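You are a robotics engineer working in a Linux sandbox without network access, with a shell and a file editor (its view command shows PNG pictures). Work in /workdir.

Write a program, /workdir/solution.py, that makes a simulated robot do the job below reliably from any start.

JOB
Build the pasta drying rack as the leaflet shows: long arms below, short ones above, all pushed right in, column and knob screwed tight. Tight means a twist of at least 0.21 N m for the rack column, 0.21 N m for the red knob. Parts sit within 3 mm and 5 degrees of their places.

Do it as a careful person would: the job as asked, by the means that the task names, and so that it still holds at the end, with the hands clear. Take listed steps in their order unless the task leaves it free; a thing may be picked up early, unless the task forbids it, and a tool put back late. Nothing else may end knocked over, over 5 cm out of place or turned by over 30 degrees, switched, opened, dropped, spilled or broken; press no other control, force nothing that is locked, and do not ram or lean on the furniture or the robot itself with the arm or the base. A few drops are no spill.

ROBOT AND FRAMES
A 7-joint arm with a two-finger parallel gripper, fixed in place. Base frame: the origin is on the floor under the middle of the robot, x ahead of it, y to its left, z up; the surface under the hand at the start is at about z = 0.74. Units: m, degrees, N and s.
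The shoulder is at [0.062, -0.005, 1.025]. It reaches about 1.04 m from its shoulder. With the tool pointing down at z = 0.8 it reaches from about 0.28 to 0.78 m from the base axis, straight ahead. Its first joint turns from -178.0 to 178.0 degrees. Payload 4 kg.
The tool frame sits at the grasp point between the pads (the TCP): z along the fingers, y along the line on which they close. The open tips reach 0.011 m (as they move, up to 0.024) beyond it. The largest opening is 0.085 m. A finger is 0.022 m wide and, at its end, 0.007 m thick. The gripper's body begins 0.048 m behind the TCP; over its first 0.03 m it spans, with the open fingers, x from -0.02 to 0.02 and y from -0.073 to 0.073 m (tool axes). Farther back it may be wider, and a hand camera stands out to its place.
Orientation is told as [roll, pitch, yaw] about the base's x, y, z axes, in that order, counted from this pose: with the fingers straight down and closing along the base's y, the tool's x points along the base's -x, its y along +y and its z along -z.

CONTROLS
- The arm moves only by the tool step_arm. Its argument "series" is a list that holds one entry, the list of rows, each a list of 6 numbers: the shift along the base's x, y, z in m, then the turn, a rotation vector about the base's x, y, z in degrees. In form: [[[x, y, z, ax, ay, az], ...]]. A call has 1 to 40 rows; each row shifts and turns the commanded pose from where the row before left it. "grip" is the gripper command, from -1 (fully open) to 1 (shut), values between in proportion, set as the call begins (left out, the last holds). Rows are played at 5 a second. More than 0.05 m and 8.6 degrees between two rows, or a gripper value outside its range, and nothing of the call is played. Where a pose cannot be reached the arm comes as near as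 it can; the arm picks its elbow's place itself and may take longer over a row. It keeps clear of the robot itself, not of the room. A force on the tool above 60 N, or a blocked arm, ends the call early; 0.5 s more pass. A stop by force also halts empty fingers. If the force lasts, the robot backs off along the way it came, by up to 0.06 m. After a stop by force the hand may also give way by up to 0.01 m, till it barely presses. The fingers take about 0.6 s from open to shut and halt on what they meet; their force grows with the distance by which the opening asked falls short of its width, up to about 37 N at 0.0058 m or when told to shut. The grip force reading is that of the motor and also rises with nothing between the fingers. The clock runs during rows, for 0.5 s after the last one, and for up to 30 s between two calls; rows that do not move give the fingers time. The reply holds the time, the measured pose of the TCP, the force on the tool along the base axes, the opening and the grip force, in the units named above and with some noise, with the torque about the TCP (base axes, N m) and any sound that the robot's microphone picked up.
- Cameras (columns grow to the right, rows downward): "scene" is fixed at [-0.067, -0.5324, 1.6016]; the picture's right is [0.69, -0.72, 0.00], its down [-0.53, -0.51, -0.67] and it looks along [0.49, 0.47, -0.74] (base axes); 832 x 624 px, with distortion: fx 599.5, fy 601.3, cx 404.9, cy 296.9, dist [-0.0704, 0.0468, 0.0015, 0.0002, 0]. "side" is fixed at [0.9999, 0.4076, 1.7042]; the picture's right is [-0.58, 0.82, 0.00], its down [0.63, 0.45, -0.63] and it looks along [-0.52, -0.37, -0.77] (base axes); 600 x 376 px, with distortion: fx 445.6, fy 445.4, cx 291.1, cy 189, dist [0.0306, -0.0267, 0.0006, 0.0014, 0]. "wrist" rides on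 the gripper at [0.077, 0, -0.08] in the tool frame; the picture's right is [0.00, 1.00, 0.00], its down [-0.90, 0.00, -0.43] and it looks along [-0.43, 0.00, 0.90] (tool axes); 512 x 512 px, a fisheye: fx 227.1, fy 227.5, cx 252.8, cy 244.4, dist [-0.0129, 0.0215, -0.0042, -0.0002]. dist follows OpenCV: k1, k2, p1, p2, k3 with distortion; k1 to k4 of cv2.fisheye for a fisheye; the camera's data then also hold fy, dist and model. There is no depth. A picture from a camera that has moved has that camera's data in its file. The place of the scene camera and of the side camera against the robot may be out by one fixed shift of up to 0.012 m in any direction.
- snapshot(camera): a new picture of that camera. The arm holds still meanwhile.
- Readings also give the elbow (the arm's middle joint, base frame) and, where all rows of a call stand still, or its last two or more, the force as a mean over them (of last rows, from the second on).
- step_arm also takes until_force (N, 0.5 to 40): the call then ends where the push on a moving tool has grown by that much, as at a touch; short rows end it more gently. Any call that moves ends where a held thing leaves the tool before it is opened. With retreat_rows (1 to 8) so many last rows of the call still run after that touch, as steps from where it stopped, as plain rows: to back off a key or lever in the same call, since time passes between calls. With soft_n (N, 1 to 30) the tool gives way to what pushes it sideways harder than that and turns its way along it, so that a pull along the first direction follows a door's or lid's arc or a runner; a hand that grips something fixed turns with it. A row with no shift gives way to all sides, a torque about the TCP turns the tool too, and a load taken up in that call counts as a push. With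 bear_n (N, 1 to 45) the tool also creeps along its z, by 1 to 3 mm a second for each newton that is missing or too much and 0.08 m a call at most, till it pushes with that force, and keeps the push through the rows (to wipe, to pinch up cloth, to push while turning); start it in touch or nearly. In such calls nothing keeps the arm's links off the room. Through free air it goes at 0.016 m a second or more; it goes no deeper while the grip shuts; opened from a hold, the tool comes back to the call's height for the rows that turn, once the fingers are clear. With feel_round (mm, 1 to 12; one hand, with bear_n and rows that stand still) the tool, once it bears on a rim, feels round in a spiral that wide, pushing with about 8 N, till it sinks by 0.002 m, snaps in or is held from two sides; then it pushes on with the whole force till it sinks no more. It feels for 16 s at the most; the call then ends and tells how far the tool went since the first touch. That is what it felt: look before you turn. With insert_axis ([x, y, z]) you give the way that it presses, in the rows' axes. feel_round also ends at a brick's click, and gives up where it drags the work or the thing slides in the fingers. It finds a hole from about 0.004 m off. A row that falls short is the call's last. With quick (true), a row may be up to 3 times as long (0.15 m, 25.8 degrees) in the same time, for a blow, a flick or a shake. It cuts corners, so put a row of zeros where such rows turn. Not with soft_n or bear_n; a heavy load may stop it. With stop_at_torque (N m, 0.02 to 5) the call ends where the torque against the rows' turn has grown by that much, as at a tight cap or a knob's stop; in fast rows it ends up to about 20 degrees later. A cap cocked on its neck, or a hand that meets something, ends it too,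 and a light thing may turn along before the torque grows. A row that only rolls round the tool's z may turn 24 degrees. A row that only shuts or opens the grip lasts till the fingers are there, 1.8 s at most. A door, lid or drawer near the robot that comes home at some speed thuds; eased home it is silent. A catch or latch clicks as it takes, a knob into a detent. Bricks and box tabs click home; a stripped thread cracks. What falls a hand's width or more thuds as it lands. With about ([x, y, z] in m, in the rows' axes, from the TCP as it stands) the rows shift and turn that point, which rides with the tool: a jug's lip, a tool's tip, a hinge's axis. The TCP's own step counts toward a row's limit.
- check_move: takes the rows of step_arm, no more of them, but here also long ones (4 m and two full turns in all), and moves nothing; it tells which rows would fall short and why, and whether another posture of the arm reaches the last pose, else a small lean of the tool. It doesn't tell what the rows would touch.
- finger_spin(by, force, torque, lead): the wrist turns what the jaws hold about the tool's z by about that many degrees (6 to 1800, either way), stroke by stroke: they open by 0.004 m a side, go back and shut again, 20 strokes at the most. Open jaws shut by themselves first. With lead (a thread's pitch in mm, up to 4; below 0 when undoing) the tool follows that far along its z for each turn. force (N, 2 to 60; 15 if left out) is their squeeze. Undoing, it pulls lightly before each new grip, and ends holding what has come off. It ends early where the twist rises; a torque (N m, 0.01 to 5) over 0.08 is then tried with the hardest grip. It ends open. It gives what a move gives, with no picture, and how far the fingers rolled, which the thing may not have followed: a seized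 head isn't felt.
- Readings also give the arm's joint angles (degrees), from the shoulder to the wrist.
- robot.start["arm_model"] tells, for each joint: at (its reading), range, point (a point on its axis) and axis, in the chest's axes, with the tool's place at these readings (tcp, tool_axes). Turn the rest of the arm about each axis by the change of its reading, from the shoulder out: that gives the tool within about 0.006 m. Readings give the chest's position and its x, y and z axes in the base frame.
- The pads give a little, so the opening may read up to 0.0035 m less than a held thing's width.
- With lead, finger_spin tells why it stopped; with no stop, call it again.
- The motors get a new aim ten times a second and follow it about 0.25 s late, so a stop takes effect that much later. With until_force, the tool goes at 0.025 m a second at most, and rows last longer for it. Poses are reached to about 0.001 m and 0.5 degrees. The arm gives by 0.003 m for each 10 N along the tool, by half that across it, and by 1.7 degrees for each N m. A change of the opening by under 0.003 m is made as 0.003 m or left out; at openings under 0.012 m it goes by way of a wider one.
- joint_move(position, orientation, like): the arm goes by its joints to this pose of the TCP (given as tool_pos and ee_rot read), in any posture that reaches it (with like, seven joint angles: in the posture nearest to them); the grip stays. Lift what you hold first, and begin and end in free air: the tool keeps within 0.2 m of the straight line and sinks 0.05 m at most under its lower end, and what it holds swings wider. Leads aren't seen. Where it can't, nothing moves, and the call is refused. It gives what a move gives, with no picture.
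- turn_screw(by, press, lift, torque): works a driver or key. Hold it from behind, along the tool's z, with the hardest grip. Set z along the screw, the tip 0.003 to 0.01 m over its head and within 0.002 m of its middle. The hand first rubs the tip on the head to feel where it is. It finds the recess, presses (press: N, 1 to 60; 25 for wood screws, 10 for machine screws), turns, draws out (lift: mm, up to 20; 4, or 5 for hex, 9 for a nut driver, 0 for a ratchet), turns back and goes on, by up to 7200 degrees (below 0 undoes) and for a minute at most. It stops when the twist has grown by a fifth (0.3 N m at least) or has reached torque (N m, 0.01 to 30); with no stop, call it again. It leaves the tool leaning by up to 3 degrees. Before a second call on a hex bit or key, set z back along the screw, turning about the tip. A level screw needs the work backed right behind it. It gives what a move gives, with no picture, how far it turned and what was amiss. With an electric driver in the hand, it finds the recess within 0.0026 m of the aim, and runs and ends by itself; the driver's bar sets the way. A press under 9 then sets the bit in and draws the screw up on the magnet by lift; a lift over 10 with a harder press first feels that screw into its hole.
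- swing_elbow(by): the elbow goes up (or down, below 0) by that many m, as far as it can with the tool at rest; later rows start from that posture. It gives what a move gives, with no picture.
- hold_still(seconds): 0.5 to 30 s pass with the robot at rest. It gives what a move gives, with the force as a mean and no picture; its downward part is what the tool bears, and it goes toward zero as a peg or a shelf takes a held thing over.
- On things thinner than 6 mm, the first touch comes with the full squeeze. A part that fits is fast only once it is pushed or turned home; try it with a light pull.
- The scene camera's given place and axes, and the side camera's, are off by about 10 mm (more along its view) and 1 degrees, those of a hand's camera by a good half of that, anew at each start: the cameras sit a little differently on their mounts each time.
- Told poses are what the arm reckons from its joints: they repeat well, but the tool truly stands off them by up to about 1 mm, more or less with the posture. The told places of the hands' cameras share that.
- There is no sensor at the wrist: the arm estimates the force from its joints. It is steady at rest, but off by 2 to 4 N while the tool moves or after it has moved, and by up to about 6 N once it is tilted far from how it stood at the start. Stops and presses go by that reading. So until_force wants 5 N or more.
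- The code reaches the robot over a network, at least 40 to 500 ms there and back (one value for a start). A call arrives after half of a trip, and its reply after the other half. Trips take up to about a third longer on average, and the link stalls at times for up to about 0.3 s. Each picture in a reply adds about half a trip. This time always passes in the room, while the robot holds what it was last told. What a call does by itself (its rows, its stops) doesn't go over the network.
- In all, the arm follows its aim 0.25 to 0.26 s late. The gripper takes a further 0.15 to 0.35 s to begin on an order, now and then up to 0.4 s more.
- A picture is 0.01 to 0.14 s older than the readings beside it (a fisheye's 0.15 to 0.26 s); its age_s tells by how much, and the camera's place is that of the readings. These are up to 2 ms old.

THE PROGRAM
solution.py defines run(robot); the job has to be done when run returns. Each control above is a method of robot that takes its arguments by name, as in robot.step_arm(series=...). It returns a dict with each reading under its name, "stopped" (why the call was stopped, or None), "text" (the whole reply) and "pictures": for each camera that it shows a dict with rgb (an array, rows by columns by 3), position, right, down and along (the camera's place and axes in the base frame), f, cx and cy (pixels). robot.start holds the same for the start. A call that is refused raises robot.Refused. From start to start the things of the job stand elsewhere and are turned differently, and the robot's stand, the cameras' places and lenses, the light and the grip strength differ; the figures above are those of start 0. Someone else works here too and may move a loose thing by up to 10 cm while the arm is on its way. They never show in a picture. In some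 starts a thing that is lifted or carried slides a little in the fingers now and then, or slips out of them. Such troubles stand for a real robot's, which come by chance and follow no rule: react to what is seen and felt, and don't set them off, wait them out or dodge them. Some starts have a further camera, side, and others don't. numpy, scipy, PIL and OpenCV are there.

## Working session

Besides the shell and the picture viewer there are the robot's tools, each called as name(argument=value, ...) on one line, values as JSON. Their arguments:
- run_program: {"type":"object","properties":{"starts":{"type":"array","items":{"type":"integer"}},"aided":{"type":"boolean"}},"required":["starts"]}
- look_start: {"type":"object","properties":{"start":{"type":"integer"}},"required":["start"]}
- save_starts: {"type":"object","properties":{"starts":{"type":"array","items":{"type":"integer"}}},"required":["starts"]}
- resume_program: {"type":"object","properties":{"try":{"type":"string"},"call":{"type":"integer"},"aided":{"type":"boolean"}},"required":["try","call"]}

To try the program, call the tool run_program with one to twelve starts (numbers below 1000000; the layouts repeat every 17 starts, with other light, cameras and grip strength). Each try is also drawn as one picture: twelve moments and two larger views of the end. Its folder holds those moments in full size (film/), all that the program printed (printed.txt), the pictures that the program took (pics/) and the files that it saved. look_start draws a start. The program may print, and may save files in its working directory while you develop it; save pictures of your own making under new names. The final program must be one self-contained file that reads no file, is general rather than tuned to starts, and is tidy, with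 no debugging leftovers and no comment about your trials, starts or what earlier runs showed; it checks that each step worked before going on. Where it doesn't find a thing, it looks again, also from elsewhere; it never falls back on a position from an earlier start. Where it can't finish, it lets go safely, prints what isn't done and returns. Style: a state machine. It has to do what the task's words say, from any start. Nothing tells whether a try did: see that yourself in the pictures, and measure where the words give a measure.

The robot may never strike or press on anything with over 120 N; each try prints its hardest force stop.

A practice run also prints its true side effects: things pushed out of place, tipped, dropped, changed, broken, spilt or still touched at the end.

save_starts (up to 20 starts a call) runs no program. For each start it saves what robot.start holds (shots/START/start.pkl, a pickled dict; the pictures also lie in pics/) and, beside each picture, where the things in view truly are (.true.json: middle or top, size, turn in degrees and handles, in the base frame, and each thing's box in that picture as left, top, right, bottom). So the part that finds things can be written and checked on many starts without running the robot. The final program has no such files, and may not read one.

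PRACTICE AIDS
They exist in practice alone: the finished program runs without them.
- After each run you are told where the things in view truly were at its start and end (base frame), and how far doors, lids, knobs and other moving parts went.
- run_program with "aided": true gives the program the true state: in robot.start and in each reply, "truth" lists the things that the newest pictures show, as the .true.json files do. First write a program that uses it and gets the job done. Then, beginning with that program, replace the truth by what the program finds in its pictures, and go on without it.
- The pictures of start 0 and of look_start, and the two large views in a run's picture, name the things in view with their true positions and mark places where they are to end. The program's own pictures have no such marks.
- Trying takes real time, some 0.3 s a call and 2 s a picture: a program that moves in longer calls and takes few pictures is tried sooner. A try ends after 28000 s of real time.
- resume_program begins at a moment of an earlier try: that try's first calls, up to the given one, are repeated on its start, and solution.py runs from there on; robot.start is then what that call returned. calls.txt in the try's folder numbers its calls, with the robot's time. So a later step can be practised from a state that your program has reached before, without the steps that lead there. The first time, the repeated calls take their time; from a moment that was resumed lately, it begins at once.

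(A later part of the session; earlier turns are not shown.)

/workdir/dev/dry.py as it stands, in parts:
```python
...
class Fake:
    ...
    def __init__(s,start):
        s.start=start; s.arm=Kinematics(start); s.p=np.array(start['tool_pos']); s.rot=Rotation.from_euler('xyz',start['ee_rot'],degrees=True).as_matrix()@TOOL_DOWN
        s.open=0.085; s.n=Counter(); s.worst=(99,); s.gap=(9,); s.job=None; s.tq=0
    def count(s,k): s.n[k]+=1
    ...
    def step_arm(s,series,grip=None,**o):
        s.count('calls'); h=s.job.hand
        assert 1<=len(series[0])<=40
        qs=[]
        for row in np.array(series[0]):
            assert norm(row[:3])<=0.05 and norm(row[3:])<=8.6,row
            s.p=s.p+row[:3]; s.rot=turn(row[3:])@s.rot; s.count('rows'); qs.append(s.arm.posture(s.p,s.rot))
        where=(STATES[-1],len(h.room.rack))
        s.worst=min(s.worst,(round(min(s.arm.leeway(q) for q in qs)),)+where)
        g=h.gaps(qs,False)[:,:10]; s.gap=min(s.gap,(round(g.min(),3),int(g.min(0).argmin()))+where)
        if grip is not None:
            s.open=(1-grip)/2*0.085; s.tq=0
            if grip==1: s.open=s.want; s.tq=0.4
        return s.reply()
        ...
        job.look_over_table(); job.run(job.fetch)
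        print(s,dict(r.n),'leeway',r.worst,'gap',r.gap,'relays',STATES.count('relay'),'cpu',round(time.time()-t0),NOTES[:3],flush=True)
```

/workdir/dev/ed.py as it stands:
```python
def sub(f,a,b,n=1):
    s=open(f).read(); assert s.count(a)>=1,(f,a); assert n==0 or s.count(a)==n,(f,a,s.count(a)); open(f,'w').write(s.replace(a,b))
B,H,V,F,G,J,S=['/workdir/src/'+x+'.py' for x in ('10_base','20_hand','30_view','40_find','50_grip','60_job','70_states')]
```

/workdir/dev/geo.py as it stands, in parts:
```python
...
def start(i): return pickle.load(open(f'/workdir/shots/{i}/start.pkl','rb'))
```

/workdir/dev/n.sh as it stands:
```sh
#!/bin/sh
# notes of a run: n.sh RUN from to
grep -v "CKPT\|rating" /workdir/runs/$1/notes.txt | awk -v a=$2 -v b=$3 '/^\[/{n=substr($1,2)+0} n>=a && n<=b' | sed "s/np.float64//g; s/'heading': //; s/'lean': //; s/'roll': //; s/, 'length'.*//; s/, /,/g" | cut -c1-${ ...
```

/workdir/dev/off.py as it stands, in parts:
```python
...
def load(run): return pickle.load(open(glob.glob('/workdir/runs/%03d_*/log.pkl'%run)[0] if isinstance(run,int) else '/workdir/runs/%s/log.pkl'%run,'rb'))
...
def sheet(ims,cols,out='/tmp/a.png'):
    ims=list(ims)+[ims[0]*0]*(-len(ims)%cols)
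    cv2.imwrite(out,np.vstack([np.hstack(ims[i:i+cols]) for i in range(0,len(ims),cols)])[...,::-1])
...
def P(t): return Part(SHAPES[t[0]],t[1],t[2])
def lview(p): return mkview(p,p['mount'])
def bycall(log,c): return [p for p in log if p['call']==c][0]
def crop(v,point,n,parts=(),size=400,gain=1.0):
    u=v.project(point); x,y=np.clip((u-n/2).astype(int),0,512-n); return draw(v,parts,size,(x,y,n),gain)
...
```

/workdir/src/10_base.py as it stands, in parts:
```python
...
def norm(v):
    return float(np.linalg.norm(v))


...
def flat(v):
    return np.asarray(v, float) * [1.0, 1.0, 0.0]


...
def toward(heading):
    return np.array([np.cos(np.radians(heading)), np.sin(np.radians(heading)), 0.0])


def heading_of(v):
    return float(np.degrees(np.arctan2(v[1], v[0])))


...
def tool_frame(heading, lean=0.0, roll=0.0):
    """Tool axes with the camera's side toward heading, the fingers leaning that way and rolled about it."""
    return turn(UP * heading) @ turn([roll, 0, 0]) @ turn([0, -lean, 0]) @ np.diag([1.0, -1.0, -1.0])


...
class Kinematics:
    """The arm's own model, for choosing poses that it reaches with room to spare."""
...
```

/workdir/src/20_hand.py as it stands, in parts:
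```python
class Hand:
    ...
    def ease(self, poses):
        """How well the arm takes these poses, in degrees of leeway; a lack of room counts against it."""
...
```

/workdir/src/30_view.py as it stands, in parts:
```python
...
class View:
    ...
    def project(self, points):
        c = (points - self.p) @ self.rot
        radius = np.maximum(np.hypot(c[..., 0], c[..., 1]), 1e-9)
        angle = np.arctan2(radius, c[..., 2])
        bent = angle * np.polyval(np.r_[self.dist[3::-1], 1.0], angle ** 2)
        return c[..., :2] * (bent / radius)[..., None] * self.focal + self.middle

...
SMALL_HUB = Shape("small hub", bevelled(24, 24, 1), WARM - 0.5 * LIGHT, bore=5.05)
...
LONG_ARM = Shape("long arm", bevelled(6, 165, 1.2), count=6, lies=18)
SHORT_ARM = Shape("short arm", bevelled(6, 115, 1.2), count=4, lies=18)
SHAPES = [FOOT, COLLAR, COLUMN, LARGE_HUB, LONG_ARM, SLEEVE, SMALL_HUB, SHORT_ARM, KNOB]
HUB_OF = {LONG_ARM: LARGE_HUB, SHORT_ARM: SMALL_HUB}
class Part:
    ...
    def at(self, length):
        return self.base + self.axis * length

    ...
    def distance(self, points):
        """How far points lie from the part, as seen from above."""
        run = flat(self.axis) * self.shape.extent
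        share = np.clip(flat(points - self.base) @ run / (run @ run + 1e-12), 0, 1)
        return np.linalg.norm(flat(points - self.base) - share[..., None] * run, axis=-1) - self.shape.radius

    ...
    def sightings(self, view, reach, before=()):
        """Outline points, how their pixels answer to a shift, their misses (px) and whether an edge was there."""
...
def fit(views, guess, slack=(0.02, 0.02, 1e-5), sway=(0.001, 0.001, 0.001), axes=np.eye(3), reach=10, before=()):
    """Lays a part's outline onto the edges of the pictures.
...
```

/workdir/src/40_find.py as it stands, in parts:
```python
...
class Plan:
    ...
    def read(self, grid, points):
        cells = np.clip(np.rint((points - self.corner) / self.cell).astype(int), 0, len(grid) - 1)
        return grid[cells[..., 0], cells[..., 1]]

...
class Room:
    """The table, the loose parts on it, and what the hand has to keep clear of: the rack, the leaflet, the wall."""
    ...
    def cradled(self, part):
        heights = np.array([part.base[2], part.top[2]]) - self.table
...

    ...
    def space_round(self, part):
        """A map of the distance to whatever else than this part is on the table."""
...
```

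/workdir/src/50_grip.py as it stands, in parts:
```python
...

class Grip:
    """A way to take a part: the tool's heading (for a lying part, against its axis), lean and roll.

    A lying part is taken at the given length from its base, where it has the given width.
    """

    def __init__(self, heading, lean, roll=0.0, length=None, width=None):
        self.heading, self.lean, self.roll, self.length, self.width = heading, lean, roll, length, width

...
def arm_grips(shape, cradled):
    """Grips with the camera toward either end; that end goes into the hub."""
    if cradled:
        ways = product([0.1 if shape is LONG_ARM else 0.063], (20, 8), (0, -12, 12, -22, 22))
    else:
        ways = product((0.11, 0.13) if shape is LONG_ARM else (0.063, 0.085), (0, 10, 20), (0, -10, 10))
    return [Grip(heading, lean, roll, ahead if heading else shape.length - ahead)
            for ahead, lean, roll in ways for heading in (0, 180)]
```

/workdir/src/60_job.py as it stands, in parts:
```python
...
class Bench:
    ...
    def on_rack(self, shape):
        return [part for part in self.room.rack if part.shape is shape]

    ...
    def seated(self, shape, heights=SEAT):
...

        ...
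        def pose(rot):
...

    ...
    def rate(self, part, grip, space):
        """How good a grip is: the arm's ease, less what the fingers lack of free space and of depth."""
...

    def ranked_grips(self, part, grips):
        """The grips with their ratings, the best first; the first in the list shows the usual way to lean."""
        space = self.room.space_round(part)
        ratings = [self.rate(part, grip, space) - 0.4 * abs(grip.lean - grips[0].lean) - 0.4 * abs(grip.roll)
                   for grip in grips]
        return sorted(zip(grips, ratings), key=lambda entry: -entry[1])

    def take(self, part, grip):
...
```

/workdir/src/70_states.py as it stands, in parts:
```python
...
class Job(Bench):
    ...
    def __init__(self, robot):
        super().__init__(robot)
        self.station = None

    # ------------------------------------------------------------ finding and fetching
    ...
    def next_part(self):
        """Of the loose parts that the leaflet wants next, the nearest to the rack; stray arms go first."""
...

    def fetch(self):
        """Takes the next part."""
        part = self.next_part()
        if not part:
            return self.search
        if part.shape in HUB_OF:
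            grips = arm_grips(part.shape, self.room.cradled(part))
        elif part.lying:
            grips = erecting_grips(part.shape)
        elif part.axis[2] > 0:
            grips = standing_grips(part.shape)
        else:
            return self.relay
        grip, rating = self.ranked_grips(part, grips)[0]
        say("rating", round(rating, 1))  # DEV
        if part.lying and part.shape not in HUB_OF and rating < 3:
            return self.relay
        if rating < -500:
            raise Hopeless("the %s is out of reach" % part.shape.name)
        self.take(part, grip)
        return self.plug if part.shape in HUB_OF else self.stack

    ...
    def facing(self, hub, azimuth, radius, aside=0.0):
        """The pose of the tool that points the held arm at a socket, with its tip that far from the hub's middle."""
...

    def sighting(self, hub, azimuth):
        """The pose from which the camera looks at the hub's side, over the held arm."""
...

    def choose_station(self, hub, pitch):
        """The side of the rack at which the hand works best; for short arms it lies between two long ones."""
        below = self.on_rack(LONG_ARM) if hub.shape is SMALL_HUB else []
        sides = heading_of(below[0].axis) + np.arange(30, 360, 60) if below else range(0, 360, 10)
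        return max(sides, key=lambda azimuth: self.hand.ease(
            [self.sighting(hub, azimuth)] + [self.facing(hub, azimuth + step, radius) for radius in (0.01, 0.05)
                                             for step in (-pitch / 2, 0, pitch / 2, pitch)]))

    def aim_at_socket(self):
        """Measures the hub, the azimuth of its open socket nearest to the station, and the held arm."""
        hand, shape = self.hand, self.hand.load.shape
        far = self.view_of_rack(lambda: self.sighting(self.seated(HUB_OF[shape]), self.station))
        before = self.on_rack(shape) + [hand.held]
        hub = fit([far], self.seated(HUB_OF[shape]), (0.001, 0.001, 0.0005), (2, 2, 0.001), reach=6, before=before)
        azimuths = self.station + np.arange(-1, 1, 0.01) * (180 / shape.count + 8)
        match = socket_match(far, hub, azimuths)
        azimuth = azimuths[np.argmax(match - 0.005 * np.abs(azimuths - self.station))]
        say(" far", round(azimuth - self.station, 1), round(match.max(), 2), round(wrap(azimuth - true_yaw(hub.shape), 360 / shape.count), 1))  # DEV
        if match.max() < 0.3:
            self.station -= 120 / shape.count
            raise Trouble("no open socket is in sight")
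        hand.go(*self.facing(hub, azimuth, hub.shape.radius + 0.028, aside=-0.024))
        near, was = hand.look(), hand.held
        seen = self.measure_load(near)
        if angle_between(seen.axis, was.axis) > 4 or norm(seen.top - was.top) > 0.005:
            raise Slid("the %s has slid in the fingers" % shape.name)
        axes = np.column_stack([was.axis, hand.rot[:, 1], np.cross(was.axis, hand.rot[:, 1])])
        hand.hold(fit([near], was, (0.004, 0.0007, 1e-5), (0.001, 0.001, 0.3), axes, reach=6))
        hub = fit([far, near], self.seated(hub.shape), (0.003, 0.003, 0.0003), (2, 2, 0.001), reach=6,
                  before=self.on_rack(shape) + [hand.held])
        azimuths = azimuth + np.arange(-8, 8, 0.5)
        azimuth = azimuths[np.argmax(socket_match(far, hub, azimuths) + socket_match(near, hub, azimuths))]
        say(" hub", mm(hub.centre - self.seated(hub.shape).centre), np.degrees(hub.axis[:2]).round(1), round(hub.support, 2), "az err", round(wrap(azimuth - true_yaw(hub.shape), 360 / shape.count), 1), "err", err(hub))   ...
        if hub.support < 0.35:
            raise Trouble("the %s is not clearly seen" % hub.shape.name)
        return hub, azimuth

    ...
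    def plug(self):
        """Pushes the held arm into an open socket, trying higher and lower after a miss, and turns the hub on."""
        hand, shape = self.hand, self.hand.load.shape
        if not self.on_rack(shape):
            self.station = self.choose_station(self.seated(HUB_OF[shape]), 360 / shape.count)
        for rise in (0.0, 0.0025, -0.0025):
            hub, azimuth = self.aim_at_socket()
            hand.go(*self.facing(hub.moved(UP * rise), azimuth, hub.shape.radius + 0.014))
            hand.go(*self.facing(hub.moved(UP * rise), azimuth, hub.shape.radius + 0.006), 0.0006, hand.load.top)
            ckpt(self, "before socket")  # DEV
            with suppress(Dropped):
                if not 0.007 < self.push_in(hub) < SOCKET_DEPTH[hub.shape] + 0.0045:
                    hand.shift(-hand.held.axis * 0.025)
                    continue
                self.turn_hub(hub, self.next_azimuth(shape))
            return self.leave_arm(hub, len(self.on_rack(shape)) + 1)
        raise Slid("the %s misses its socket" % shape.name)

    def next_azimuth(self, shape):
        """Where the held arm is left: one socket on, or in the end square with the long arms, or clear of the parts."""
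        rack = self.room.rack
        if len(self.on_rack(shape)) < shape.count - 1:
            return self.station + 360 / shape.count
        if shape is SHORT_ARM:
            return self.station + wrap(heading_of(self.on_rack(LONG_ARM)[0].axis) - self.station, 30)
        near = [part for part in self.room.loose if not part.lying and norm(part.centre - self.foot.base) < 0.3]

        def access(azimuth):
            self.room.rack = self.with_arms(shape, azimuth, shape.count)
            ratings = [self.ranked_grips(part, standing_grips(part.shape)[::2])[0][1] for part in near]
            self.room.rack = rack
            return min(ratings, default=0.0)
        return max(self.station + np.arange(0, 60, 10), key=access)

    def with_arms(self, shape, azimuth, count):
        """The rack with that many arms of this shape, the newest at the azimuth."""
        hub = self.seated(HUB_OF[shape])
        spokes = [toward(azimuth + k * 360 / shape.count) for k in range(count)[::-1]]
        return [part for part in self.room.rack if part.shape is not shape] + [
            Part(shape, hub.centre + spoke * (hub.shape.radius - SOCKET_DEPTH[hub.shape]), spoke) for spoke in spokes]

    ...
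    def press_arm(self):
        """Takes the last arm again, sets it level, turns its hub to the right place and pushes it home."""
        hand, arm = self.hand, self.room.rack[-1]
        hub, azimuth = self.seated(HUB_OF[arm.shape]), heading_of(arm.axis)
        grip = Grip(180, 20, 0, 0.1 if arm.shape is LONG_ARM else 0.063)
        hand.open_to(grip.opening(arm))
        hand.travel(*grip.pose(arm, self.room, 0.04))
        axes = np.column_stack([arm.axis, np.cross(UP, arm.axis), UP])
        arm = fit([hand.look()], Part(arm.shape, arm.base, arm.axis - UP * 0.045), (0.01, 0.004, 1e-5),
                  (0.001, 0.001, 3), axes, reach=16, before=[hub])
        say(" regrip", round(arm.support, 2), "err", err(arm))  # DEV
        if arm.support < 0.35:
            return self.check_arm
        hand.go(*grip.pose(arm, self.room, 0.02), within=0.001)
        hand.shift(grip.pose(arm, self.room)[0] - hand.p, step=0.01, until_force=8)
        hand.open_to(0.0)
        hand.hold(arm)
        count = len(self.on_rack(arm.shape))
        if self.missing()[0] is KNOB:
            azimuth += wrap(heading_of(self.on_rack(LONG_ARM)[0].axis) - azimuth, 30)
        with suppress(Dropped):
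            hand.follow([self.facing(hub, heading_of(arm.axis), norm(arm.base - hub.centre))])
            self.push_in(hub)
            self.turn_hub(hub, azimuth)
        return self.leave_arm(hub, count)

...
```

View /workdir/runs/034_start43/film.png

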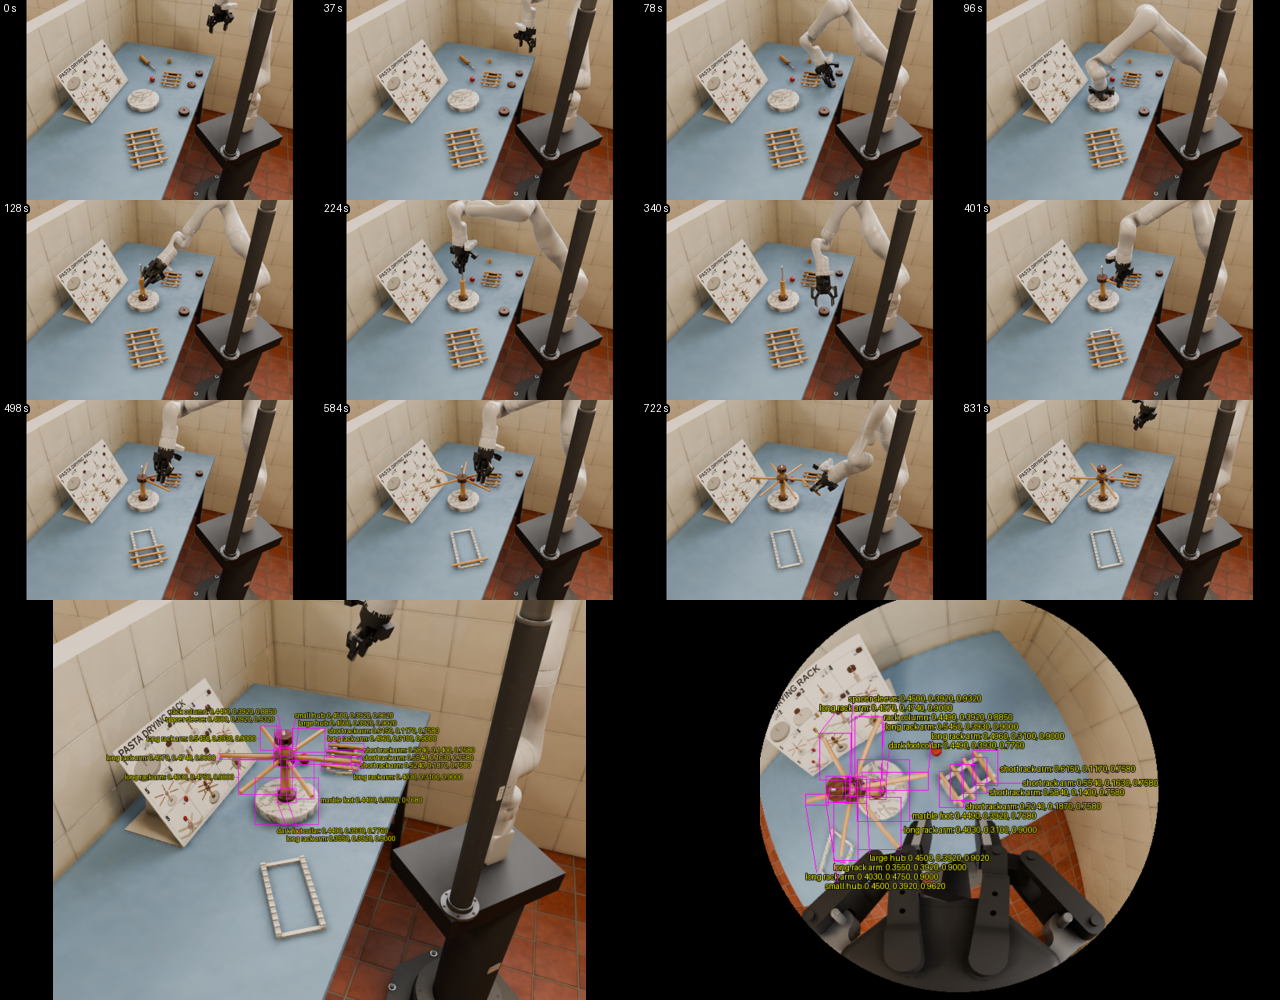

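```bash
cd /workdir && python3 - <<'E'
exec(open('dev/ed.py').read())
sub(S,"        self.station = None\n","        self.station = self.pitch = None\n")
sub(S,'''    def choose_station(self, hub, pitch):
        """The side of the rack at which the hand works best; for short arms it lies between two long ones."""
        below = self.on_rack(LONG_ARM) if hub.shape is SMALL_HUB else []
        sides = heading_of(below[0].axis) + np.arange(30, 360, 60) if below else range(0, 360, 10)
        return max(sides, key=lambda azimuth: self.hand.ease(
            [self.sighting(hub, azimuth)] + [self.facing(hub, azimuth + step, radius) for radius in (0.01, 0.05)
                                             for step in (-pitch / 2, 0, pitch / 2, pitch)]))
''','''    def choose_station(self, shape):
        """The side of the rack at which the hand works best, and the angle by which it turns the hub on.

        For short arms that side lies between two long ones.
        """
        hub, below = self.seated(HUB_OF[shape]), self.on_rack(LONG_ARM)

        def worth(choice):
            azimuth, pitch = choice
            poses = [self.facing(hub, azimuth + pitch * share, radius) for radius in (0.01, 0.05)
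                     for share in (-0.5, 0.0, 0.5, 1.0)]
            return self.hand.ease([self.sighting(hub, azimuth)] + poses)
        sides = heading_of(below[0].axis) + np.arange(30, 360, 60) if below else range(0, 360, 10)
        return max(product(sides, (360 / shape.count, -360 / shape.count)), key=worth)
''')
sub(S,"            self.station = self.choose_station(self.seated(HUB_OF[shape]), 360 / shape.count)","            self.station, self.pitch = self.choose_station(shape)")
sub(S,"self.station -= 120 / shape.count","self.station -= self.pitch / 3")
sub(S,"return self.station + 360 / shape.count","return self.station + self.pitch")
sub(S,"return max(self.station + np.arange(0, 60, 10), key=access)","return max(self.station + self.pitch * np.arange(6) / 6, key=access)")
sub(S,"spokes = [toward(azimuth + k * 360 / shape.count) for k in range(count)[::-1]]","spokes = [toward(azimuth + k * self.pitch) for k in range(count)[::-1]]")
sub('dev/dry.py',"s.count('rows');","s.count('rows'); h.load and s.carry.append((SHAPES.index(h.load.shape),*(s.p+s.rot@h.load.centre),STATES[-1]=='plug',float(h.room.plan.read(h.room.to_edge,s.p+s.rot@h.load.centre))));")
sub('dev/dry.py',"s.job=None;","s.job=None; s.carry=[];")
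sub('dev/dry.py',"        print(s,dict(r.n)","        c=np.array(r.carry); pickle.dump(c,open('/tmp/carry%d.pkl'%s,'wb'))\n        print(s,'carry',len(c),'risk',round(np.exp(-c[:,-1]/0.12).sum()),'near',(c[:,-1]<0.05).sum(),dict(r.n)")
E
cat > dev/dryall.sh <<'E'
cd /workdir; timeout 570 python3 dev/dry.py 17 18 19 20 21 22 23 24 > /tmp/dry1.txt 2>&1 & timeout 570 python3 dev/dry.py 25 26 27 28 29 30 31 32 33 > /tmp/dry2.txt 2>&1; wait; cat /tmp/dry1.txt /tmp/dry2.txt | grep -v "^The rack" | uniq | sed "s/np.float64//; s/'calls': //; s/'rows': //; s/'look': //" | cut -c1-220 | head -40
E
sh dev/dryall.sh
cat > /tmp/x10.py <<'E'
exec(open('/workdir/dev/off.py').read())
ims=[]
for s in range(17,33):
    table,to_tall,to_wall,to_edge,taken,parts=pickle.load(open('/tmp/room%d.pkl'%s,'rb')); c=pickle.load(open('/tmp/carry%d.pkl'%s,'rb'))
    room=Room(Kinematics(pickle.load(open('/workdir/shots/%d/start.pkl'%(s-17),'rb'))).base)
    im=np.zeros(taken.shape+(3,),'uint8'); im[to_edge>0]=(60,90,140); im[to_tall<0]=(120,60,40)
    for p in parts: im[P(p).distance(room.plan.points)<0]=(150,150,150)
    im=cv2.resize(im,None,fx=2,fy=2,interpolation=0)
    for r in c:
        k=np.rint((r[1:4]-room.plan.corner)/0.003).astype(int); im[k[0]:k[0]+2,k[1]:k[1]+2]=(255,255,0) if r[0]==4 else (0,255,0) if r[0]==7 else (255,80,255)
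    ims.append(im[::-1,::-1][110:400,60:510])
sheet(ims,4)
E
python3 /tmp/x10.py
```

```text
17 carry 966 risk 142 near 0 {279, 1919, 67} leeway (12, 'fetch', 1) gap ((0.01), 6, 'tighten_column', 3) relays 0 cpu 23 []
18 carry 943 risk 99 near 4 {291, 1917, 68} leeway (5, 'init', 1) gap ((-0.004), 7, 'fetch', 12) relays 1 cpu 35 ['   route 278 2.8']
19 carry 1178 risk 338 near 0 {296, 2135, 68} leeway (11, 'screw_knob', 17) gap ((0.009), 6, 'tighten_column', 3) relays 1 cpu 29 []
20 carry 1177 risk 239 near 0 {296, 2164, 68} leeway (3, 'screw_knob', 17) gap ((-0.003), 6, 'stack', 10) relays 1 cpu 36 []
21 carry 963 risk 239 near 0 {288, 1871, 68} leeway (14, 'screw_knob', 17) gap ((-0.003), 6, 'stack', 10) relays 1 cpu 23 []
22 carry 1042 risk 262 near 38 {292, 2025, 68} leeway (17, 'fetch', 1) gap ((0.01), 6, 'tighten_column', 3) relays 1 cpu 33 []
23 carry 1106 risk 205 near 0 {284, 2038, 67} leeway (10, 'fetch', 3) gap ((0.01), 6, 'tighten_column', 3) relays 0 cpu 34 []
24 carry 1145 risk 223 near 0 {287, 2092, 67} leeway (13, 'fetch', 3) gap ((0.01), 6, 'tighten_column', 3) relays 0 cpu 26 []
25 carry 1008 risk 215 near 0 {280, 1892, 67} leeway (14, 'fetch', 2) gap ((0.01), 6, 'tighten_column', 3) relays 0 cpu 20 []
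26 carry 1000 risk 160 near 0 {279, 2005, 67} leeway (7, 'fetch', 3) gap ((0.01), 6, 'tighten_column', 3) relays 0 cpu 26 ['   route 278 3.9']
27 carry 1198 risk 77 near 0 {294, 2226, 68} leeway (11, 'fetch', 3) gap ((0.009), 6, 'tighten_column', 3) relays 1 cpu 29 []
28 carry 975 risk 199 near 0 {288, 1897, 68} leeway (17, 'plug', 12) gap ((0.01), 6, 'tighten_column', 3) relays 1 cpu 31 []
29 carry 952 risk 227 near 0 {290, 1898, 68} leeway (9, 'fetch', 11) gap ((0.009), 6, 'tighten_column', 3) relays 1 cpu 28 ['   route 278 1.4']
30 carry 1037 risk 254 near 0 {282, 1970, 67} leeway (-1, 'fetch', 1) gap ((0.01), 6, 'tighten_column', 3) relays 0 cpu 31 []
31 carry 1156 risk 251 near 0 {292, 2126, 68} leeway (-2, 'init', 1) gap ((0.01), 6, 'tighten_column', 3) relays 1 cpu 32 []
32 carry 1097 risk 237 near 0 {292, 2137, 68} leeway (-1, 'init', 1) gap ((0.001), 5, 'fetch', 12) relays 1 cpu 34 []
33 carry 1050 risk 234 near 0 {290, 2067, 68} leeway (0, 'init', 1) gap ((-0.003), 6, 'stack', 10) relays 1 cpu 32 ['   route 278 1.4']
```

View /tmp/a.png

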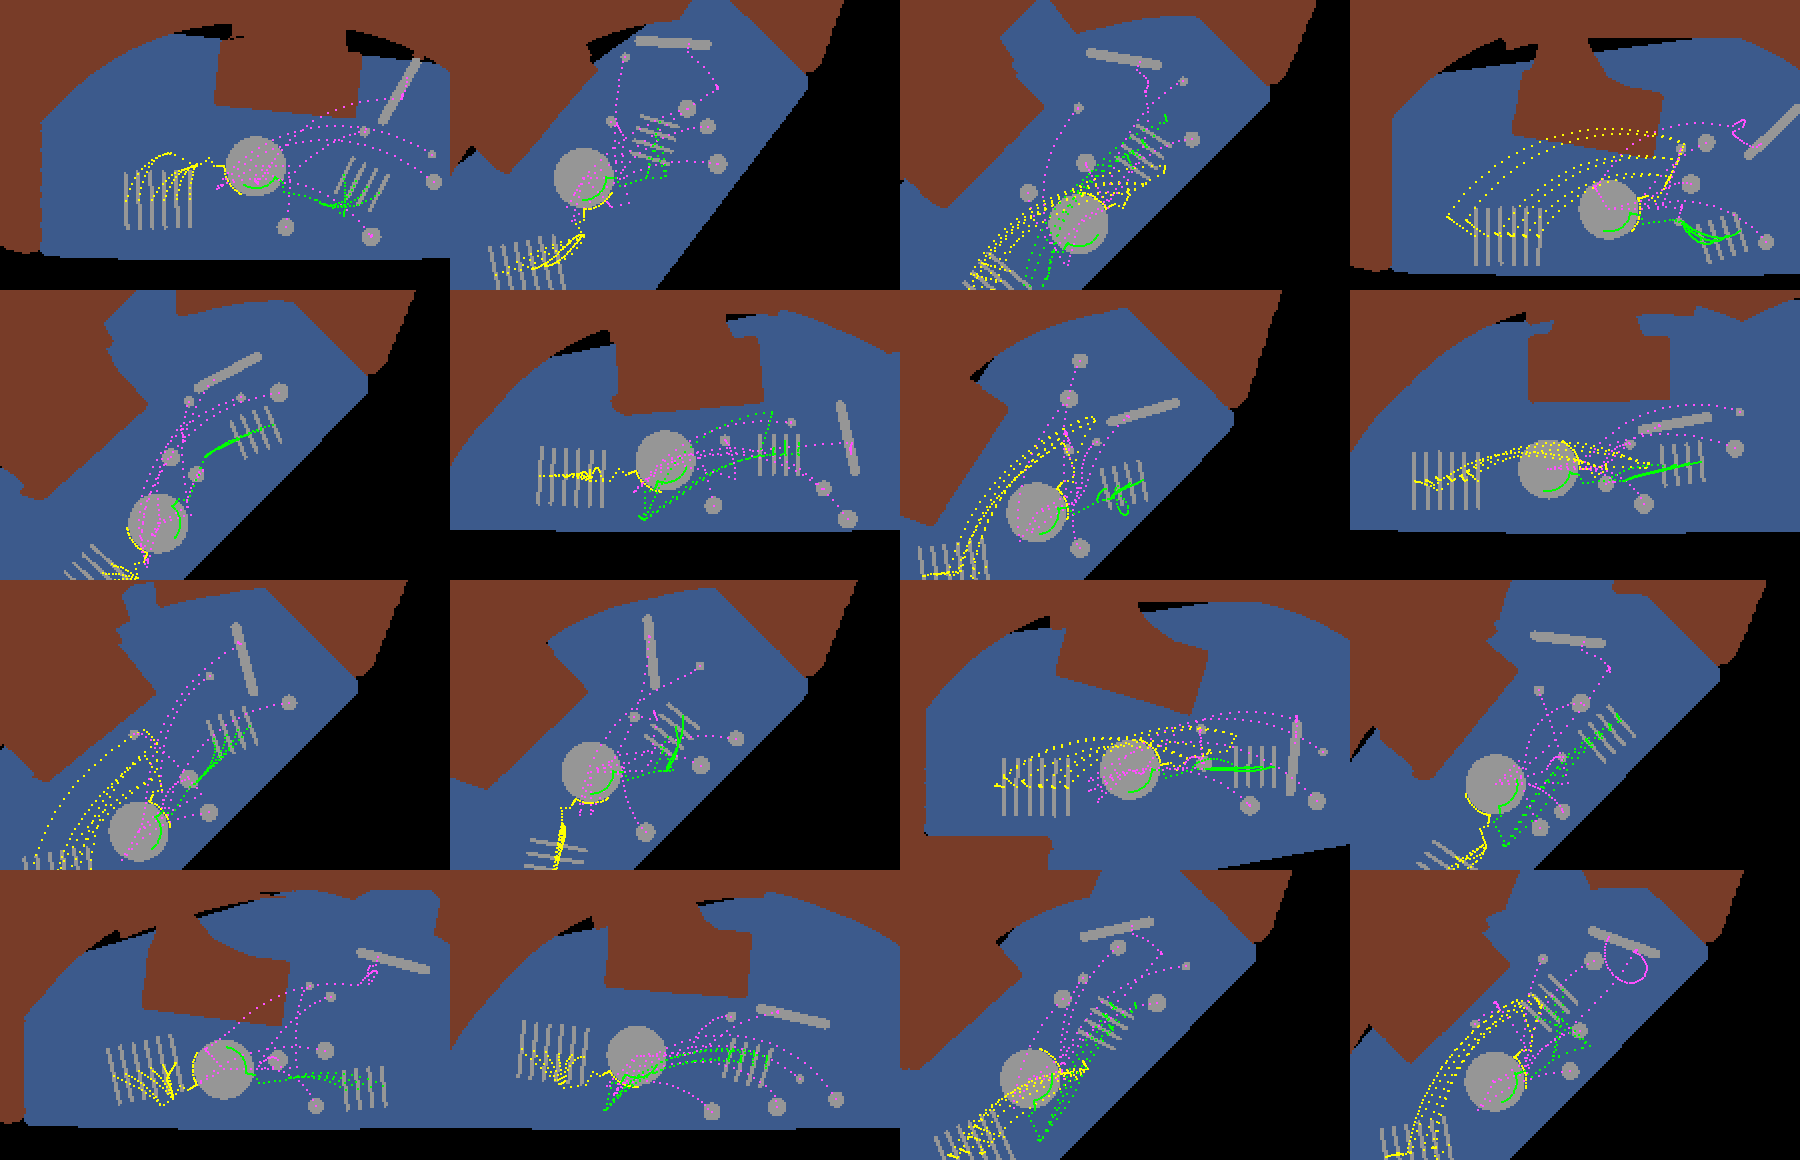

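```bash
cd /workdir && python3 - <<'E'
exec(open('dev/ed.py').read())
s=open(S).read()
a=s.index("    def choose_station(self, shape):"); b=s.index("    def aim_at_socket(self):")
s=s[:a]+'''    def choose_station(self, arm):
        """The side of the rack at which the hand plugs arms in, and the angle by which it turns the hub on.

        That side is easy to reach, near the arms and well over the table; for short arms it lies between two long ones.
        """
        room, hub, below = self.room, self.seated(HUB_OF[arm.shape]), self.on_rack(LONG_ARM)

        def worth(choice):
            azimuth, pitch = choice
            poses = [self.sighting(hub, azimuth)] + [
                (hub.centre + toward(side) * (radius + GRIP_FROM_TIP[arm.shape]), tool_frame(side + 180, 20))
                for radius in (0.01, 0.05) for side in azimuth + pitch * np.array([-0.5, 0.0, 0.5, 1.0])]
            place = hub.centre + toward(azimuth) * 0.2
            return (self.hand.ease(poses) - 30 * norm(flat(place - arm.centre))
                    + 40 * min(room.plan.read(room.to_edge, place), 0.2))
        sides = heading_of(below[0].axis) + np.arange(30, 360, 60) if below else range(0, 360, 10)
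        return max(product(sides, (360 / arm.shape.count, -360 / arm.shape.count)), key=worth)

'''+s[b:]
open(S,'w').write(s)
sub(S,'''        if not self.on_rack(shape):
            self.station, self.pitch = self.choose_station(shape)
''','')
sub(S,'''        part = self.next_part()
        if not part:
            return self.search
        if part.shape in HUB_OF:
            grips = arm_grips(part.shape, self.room.cradled(part))
''','''        part, goal = self.next_part(), None
        if not part:
            return self.search
        if part.shape in HUB_OF:
            if not self.on_rack(part.shape):
                self.station, self.pitch = self.choose_station(part)
            grips = arm_grips(part.shape, self.room.cradled(part))
            goal = self.sighting(self.seated(HUB_OF[part.shape]), self.station)
''')
sub(S,"grip, rating = self.ranked_grips(part, grips)[0]","grip, rating = self.ranked_grips(part, grips, goal)[0]")
sub(J,'''    def ranked_grips(self, part, grips):
        """The grips with their ratings, the best first; the first in the list shows the usual way to lean."""
        space = self.room.space_round(part)
        ratings = [self.rate(part, grip, space) - 0.4 * abs(grip.lean - grips[0].lean) - 0.4 * abs(grip.roll)
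                   for grip in grips]
        return sorted(zip(grips, ratings), key=lambda entry: -entry[1])
''','''    def ranked_grips(self, part, grips, goal=None):
        """The grips with their ratings, the best first; the first in the list shows the usual way to lean.

        With a goal, the pose that the part is carried to, those come first that need little turning on the way.
        """
        space, posture = self.room.space_round(part), self.hand.arm.posture

        def rating(grip):
            turning = posture(*grip.pose(part, self.room))[6] - posture(*goal)[6] if goal else 0.0
            return (self.rate(part, grip, space) - 0.4 * abs(grip.lean - grips[0].lean) - 0.4 * abs(grip.roll)
                    - 0.05 * abs(turning))
        return sorted(((grip, rating(grip)) for grip in grips), key=lambda entry: -entry[1])
''')
sub(G,"ways = product([0.1 if shape is LONG_ARM else 0.063], (20, 8), (0, -12, 12, -22, 22))","ways = product([GRIP_FROM_TIP[shape]], (20, 8), (0, -12, 12, -22, 22))")
sub(G,"class Grip:","GRIP_FROM_TIP = {LONG_ARM: 0.1, SHORT_ARM: 0.063}\n\n\nclass Grip:")
sub(S,"grip = Grip(180, 20, 0, 0.1 if arm.shape is LONG_ARM else 0.063)","grip = Grip(180, 20, 0, GRIP_FROM_TIP[arm.shape])")
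sub('dev/dry.py',"'near',(c[:,-1]<0.05).sum(),","'near',(c[:,-1]<0.05).sum(),'high',(c[:,3]>1.04).sum(),")
E
sh dev/dryall.sh; python3 /tmp/x10.py
```

```text
17 carry 951 risk 133 near 0 high 34 {279, 1848, 67} leeway (12, 'fetch', 1) gap ((0.01), 6, 'tighten_column', 3) relays 0 cpu 16 []
18 carry 876 risk 92 near 4 high 27 {289, 1830, 68} leeway (5, 'init', 1) gap ((-0.004), 7, 'fetch', 12) relays 1 cpu 25 ['   route 278 2.8']
19 carry 967 risk 248 near 0 high 17 {288, 1977, 68} leeway (11, 'plug', 12) gap ((0.009), 6, 'tighten_column', 3) relays 1 cpu 17 []
20 carry 909 risk 180 near 0 high 35 {289, 1870, 68} leeway (3, 'screw_knob', 17) gap ((-0.003), 6, 'stack', 10) relays 1 cpu 22 []
21 carry 975 risk 223 near 0 high 20 {288, 1931, 68} leeway (14, 'screw_knob', 17) gap ((-0.003), 6, 'stack', 10) relays 1 cpu 20 []
22 carry 946 risk 195 near 4 high 16 {289, 1927, 68} leeway (15, 'check_arm', 16) gap ((0.01), 6, 'tighten_column', 3) relays 1 cpu 19 []
23 carry 901 risk 177 near 0 high 32 {278, 1864, 67} leeway (10, 'fetch', 3) gap ((-0.004), 6, 'stack', 10) relays 0 cpu 28 []
24 carry 888 risk 217 near 0 high 13 {279, 1834, 67} leeway (13, 'fetch', 3) gap ((0.01), 6, 'tighten_column', 3) relays 0 cpu 24 []
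25 carry 935 risk 244 near 0 high 19 {279, 1829, 67} leeway (14, 'fetch', 2) gap ((0.01), 6, 'tighten_column', 3) relays 0 cpu 21 []
26 carry 909 risk 133 near 0 high 32 {278, 1932, 67} leeway (7, 'fetch', 3) gap ((0.01), 6, 'tighten_column', 3) relays 0 cpu 22 ['   route 278 3.9']
27 carry 1138 risk 74 near 0 high 19 {293, 2194, 68} leeway (11, 'fetch', 3) gap ((0.009), 6, 'tighten_column', 3) relays 1 cpu 30 []
28 carry 914 risk 145 near 0 high 6 {288, 1897, 68} leeway (18, 'fetch', 1) gap ((0.01), 6, 'tighten_column', 3) relays 1 cpu 26 []
29 carry 941 risk 215 near 0 high 40 {289, 1931, 68} leeway (9, 'fetch', 11) gap ((0.009), 6, 'tighten_column', 3) relays 1 cpu 28 ['   route 278 1.4']
30 carry 918 risk 200 near 0 high 24 {279, 1932, 67} leeway (-1, 'fetch', 1) gap ((0.01), 6, 'tighten_column', 3) relays 0 cpu 23 []
31 carry 912 risk 173 near 0 high 17 {288, 1890, 68} leeway (-2, 'init', 1) gap ((0.01), 6, 'tighten_column', 3) relays 1 cpu 20 []
32 carry 930 risk 227 near 0 high 17 {289, 1953, 68} leeway (-1, 'init', 1) gap ((0.001), 5, 'fetch', 12) relays 1 cpu 24 []
33 carry 927 risk 182 near 0 high 22 {288, 1961, 68} leeway (0, 'init', 1) gap ((-0.003), 6, 'stack', 10) relays 1 cpu 20 ['   route 278 1.4']
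```

View /tmp/a.png

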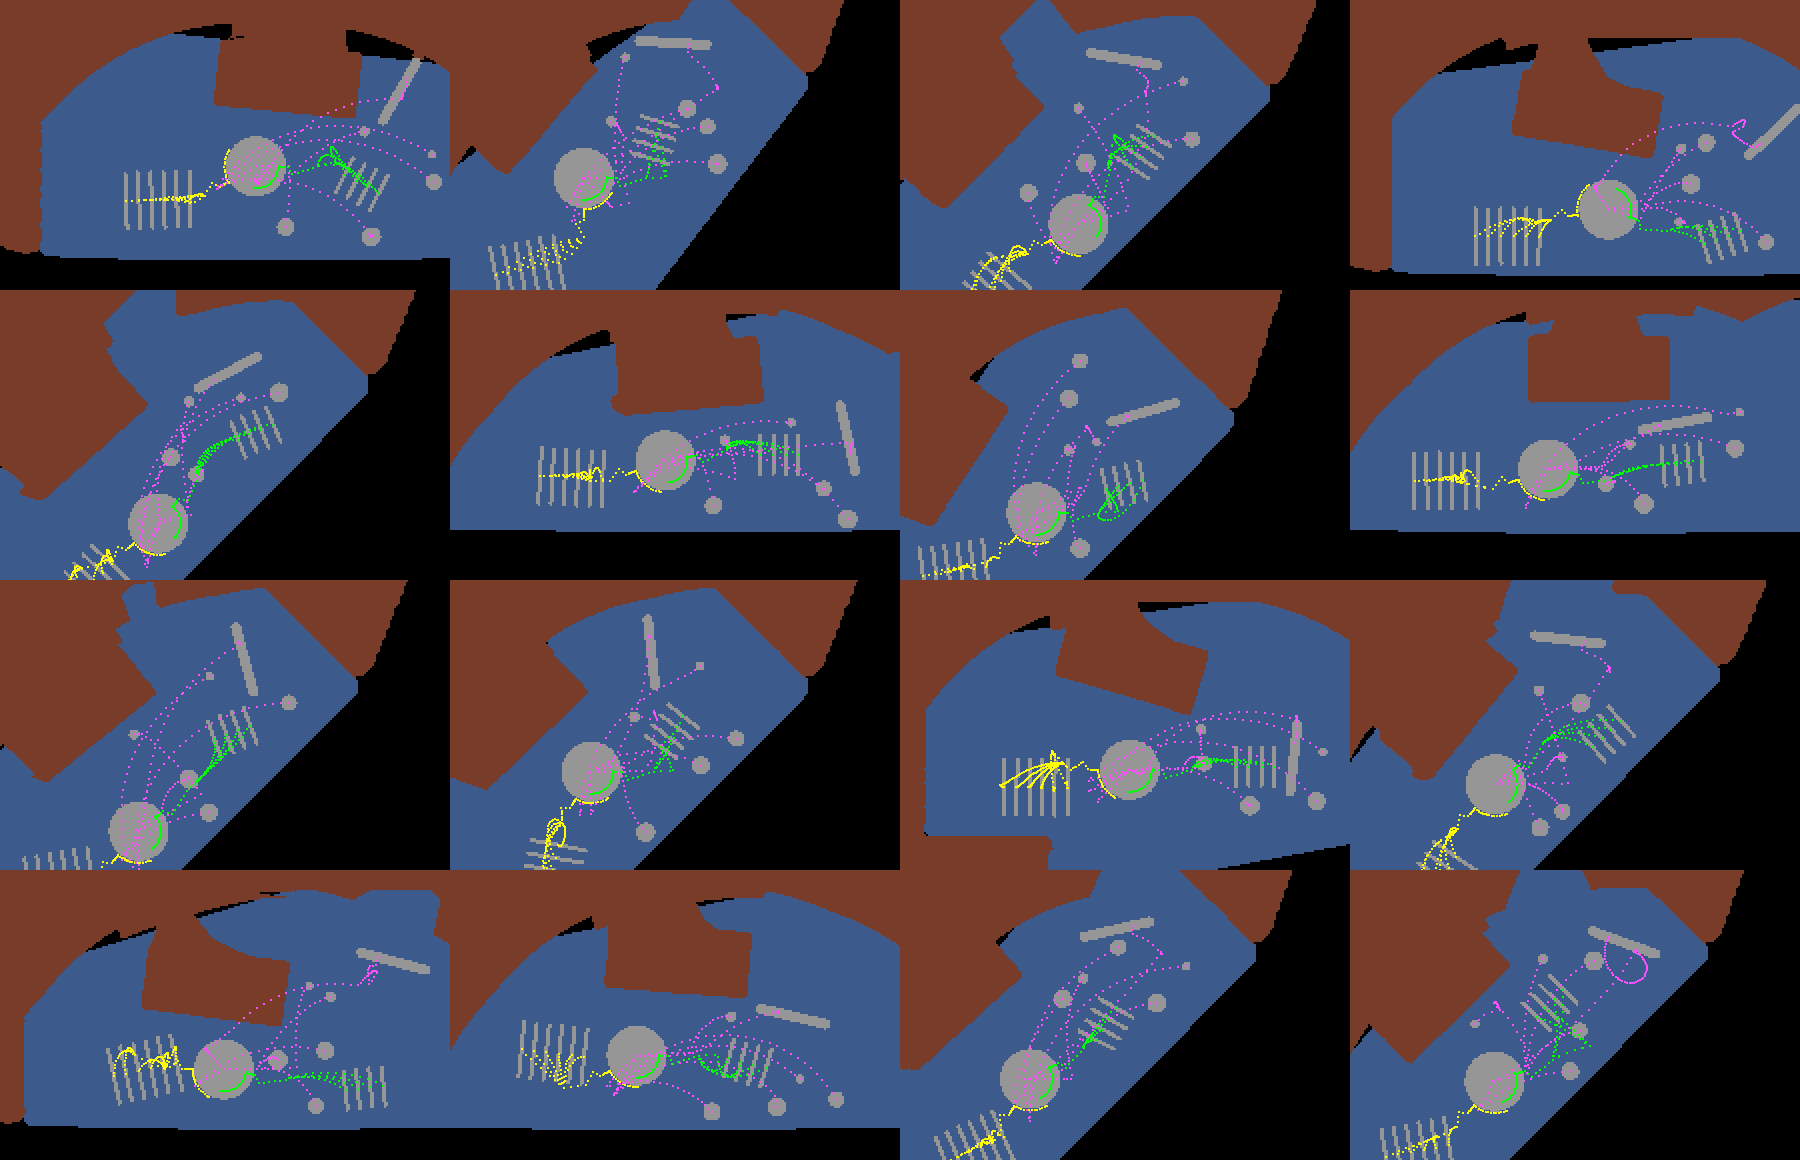

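```bash
cd /workdir && sh dev/n.sh 034_start38 0 500 150 | grep -B5 -A9 "TROUBLE" | grep -v "gripped\| foot "; echo ======; sh dev/n.sh 034_start39 0 500 150 | grep -B16 -A9 "TROUBLE" | grep -v "gripped\| foot \|swung"
```

```text
[304]  seen [1.8,0.9,0.0] 0.7 1.03
[313]  far 39.2 0.82 -1.6
[315]  in hand [0.3,0.4,-0.1] [0.2,0.4,0.2] 0.1 0.53 0.52 err ([0.5,0.5,-2.1],0,-2.3) ([0.2,0.9,-2.1],0,-2.1)
[315] TROUBLE the short arm does not lie in the fingers as it should
[319] take short arm [576.1,101.8,759.7] {0,8,0
[322]  seen [-0.1,0.4,-0.0] 0.75 0.91
[331]  far 39.8 0.82 -1.0
[333]  in hand [0.7,0.4,-0.4] [0.5,0.4,1.2] 0.8 0.56 0.6 err ([1.0,0.2,-2.3],-1,-2.9) ([0.4,0.6,-2.0],-1,-1.8)
[333]  hub [0.1,-0.3,-0.2] [0.4 0.4] 0.56 az err -0.5 err ([0.6,0.8,-1.6],0)
[339]  in 16.7 -7.5 True
[340]  swung 49.5 None
======
[235]  far 0.4 0.9 -0.6
[237]  in hand [0.5,0.1,-3.5] [-1.9,0.3,2.8] 2.3 0.88 0.91 err ([0.2,-0.2,-0.5],-4,-6.1) ([1.0,0.0,-0.6],-4,-2.9)
[237]  hub [0.1,0.5,0.0] [ 0.5 -0.7] 0.46 az err -0.1 err ([-0.1,0.7,0.4],0)
[241]  in -3.6 0.6 True
[244]  far -1.5 0.9 -0.5
[246]  in hand [4.3,-0.1,-2.0] [1.8,0.4,4.4] 2.4 0.83 0.89 err ([3.8,0.0,-0.1],-5,-5.9) ([0.5,0.2,0.1],-5,-2.3)
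[246]  hub [0.3,-0.1,0.0] [-0.4 -1. ] 0.45 az err -0.5 err ([-0.3,0.3,0.4],0)
[250]  in -3.9 0.2 True
[253]  far -1.5 0.86 0.5
[255]  in hand [2.2,-0.3,-1.3] [0.2,0.2,4.0] 2.0 0.84 0.88 err ([3.3,-0.3,0.0],-4,-6.5) ([1.7,-0.3,0.9],-4,-2.8)
[255]  hub [0.3,0.0,0.0] [ 0.1 -1. ] 0.45 az err 0.5 err ([-0.3,0.2,0.4],0)
[258]  in -4.2 0.5 True
[259] TROUBLE the long arm misses its socket
[263] take long arm [466.0,541.7,757.6] {0,20,0
[266]  seen [5.0,0.7,0.0] 0.89 1.08
[272]  far -1.1 0.9 -0.1
[274]  in hand [-0.3,-0.5,1.1] [0.4,0.1,-0.7] 0.7 0.89 0.9 err ([-0.2,0.0,0.5],0,0.3) ([-0.3,-0.2,0.7],0,-0.6)
[274]  hub [0.5,0.1,0.1] [ 0.1 -0.9] 0.47 az err -0.1 err ([-0.5,0.2,0.4],0)
[278]  in 17.2 -4.1 True
--
[352]  seen [-0.5,-0.4,-0.0] 0.88 0.93
[358]  far 0.5 0.81 -0.4
[360]  in hand [-0.4,0.5,-0.1] [-0.4,0.8,-0.1] 0.1 0.72 0.73 err ([-0.2,-0.1,0.5],-1,0.2) ([0.2,0.6,0.4],-1,0.1)
[360]  hub [-0.1,-0.0,0.1] [-0.7 -1.8] 0.6 az err 0.1 err ([0.1,1.1,1.4],2)
[364]  in 15.5 -1.6 True
[366]  in 16.6 -7.1 True
[371]  arm out by -0.3 droop -3.3 turn 1.0 0.83 err ([-0.3,0.7,-2.6],-4,-7.6)
[371] take short arm [529.3,-193.7,757.6] {0,8,0
[374]  seen [-1.3,0.0,0.0] 0.86 0.93
[381]  far 0.5 0.83 -1.4
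[383]  in hand [0.5,0.4,-7.3] [-1.0,0.6,1.1] 4.2 0.78 0.82 err ([-1.1,-0.3,0.3],-1,0.8) ([-0.2,0.2,-2.7],-1,2.0)
[383] TROUBLE the short arm has slid in the fingers
[387] take short arm [528.0,-194.0,757.6] {0,8,0
[390]  seen [-1.1,-1.4,-0.0] 0.85 1.08
[397]  far 0.5 0.84 -1.4
[399]  in hand [1.8,0.2,-9.0] [-0.2,0.5,1.6] 5.4 0.75 0.88 err ([-0.0,0.1,0.6],-1,0.7) ([-0.0,0.5,-3.2],-1,2.3)
[399] TROUBLE the short arm has slid in the fingers
[404] take short arm [526.9,-194.9,757.6] {0,8,0
[407]  seen [0.2,-0.7,-0.0] 0.83 0.96
[414]  far 0.5 0.82 -1.4
[416]  in hand [1.1,0.3,-6.4] [-0.1,0.5,0.7] 3.6 0.74 0.81 err ([-0.5,-0.4,0.3],-2,-0.0) ([-0.5,0.0,-2.6],-2,0.7)
[416]  hub [0.5,0.1,0.0] [ 0.5 -1.7] 0.6 az err -0.4 err ([-0.3,1.0,0.4],2)
[422]  in 15.2 -0.9 True
```

```bash
cd /workdir && cat > /tmp/x11.py <<'E'
exec(open('/workdir/dev/off.py').read())
ims=[]
for run,call in (('034_start38',315),('034_start38',333),('034_start39',383),('034_start39',399),('034_start39',360),('034_start39',237)):
    p=bycall(load(run),call); v=lview(p); was=P(p['load'])
    kept = fit([v], was, (0.001, 0.0007, 0.001), (0.3, 1.5, 0.3), v.tool_rot, reach=4)
    slid = fit([v], was, (0.004, 0.0007, 0.004), (0.3, 6.0, 0.3), v.tool_rot, reach=24)
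    n=300; im=crop(v,was.at(was.shape.length*0.7),n,[],540); u=v.project(was.at(was.shape.length*0.7)); x,y=np.clip((u-n/2).astype(int),0,512-n)
    pts,sl,miss,ok=kept.sightings(v,2)
    for q,m,k in zip(v.project(pts),miss,ok): cv2.circle(im,tuple(((q-[x,y]+.5)*540/n).astype(int)),1,(0,255,0) if k and abs(m)<0.8 else (255,0,0) if k else (255,0,255),-1)
    print(run,call,kept.support,slid.support,len(pts))
    ims.append(im)
sheet(ims,3)
E
python3 /tmp/x11.py
```

```text
034_start38 315 0.5343845207109975 0.5188017764276728 99
034_start38 333 0.5559425667204543 0.5975323956841847 98
034_start39 383 0.7799961976262871 0.8157465879795569 96
034_start39 399 0.7523244705675353 0.8753713848452439 98
034_start39 360 0.7246591014165228 0.7262682163199713 96
034_start39 237 0.880993772599731 0.9098155292289429 147
```

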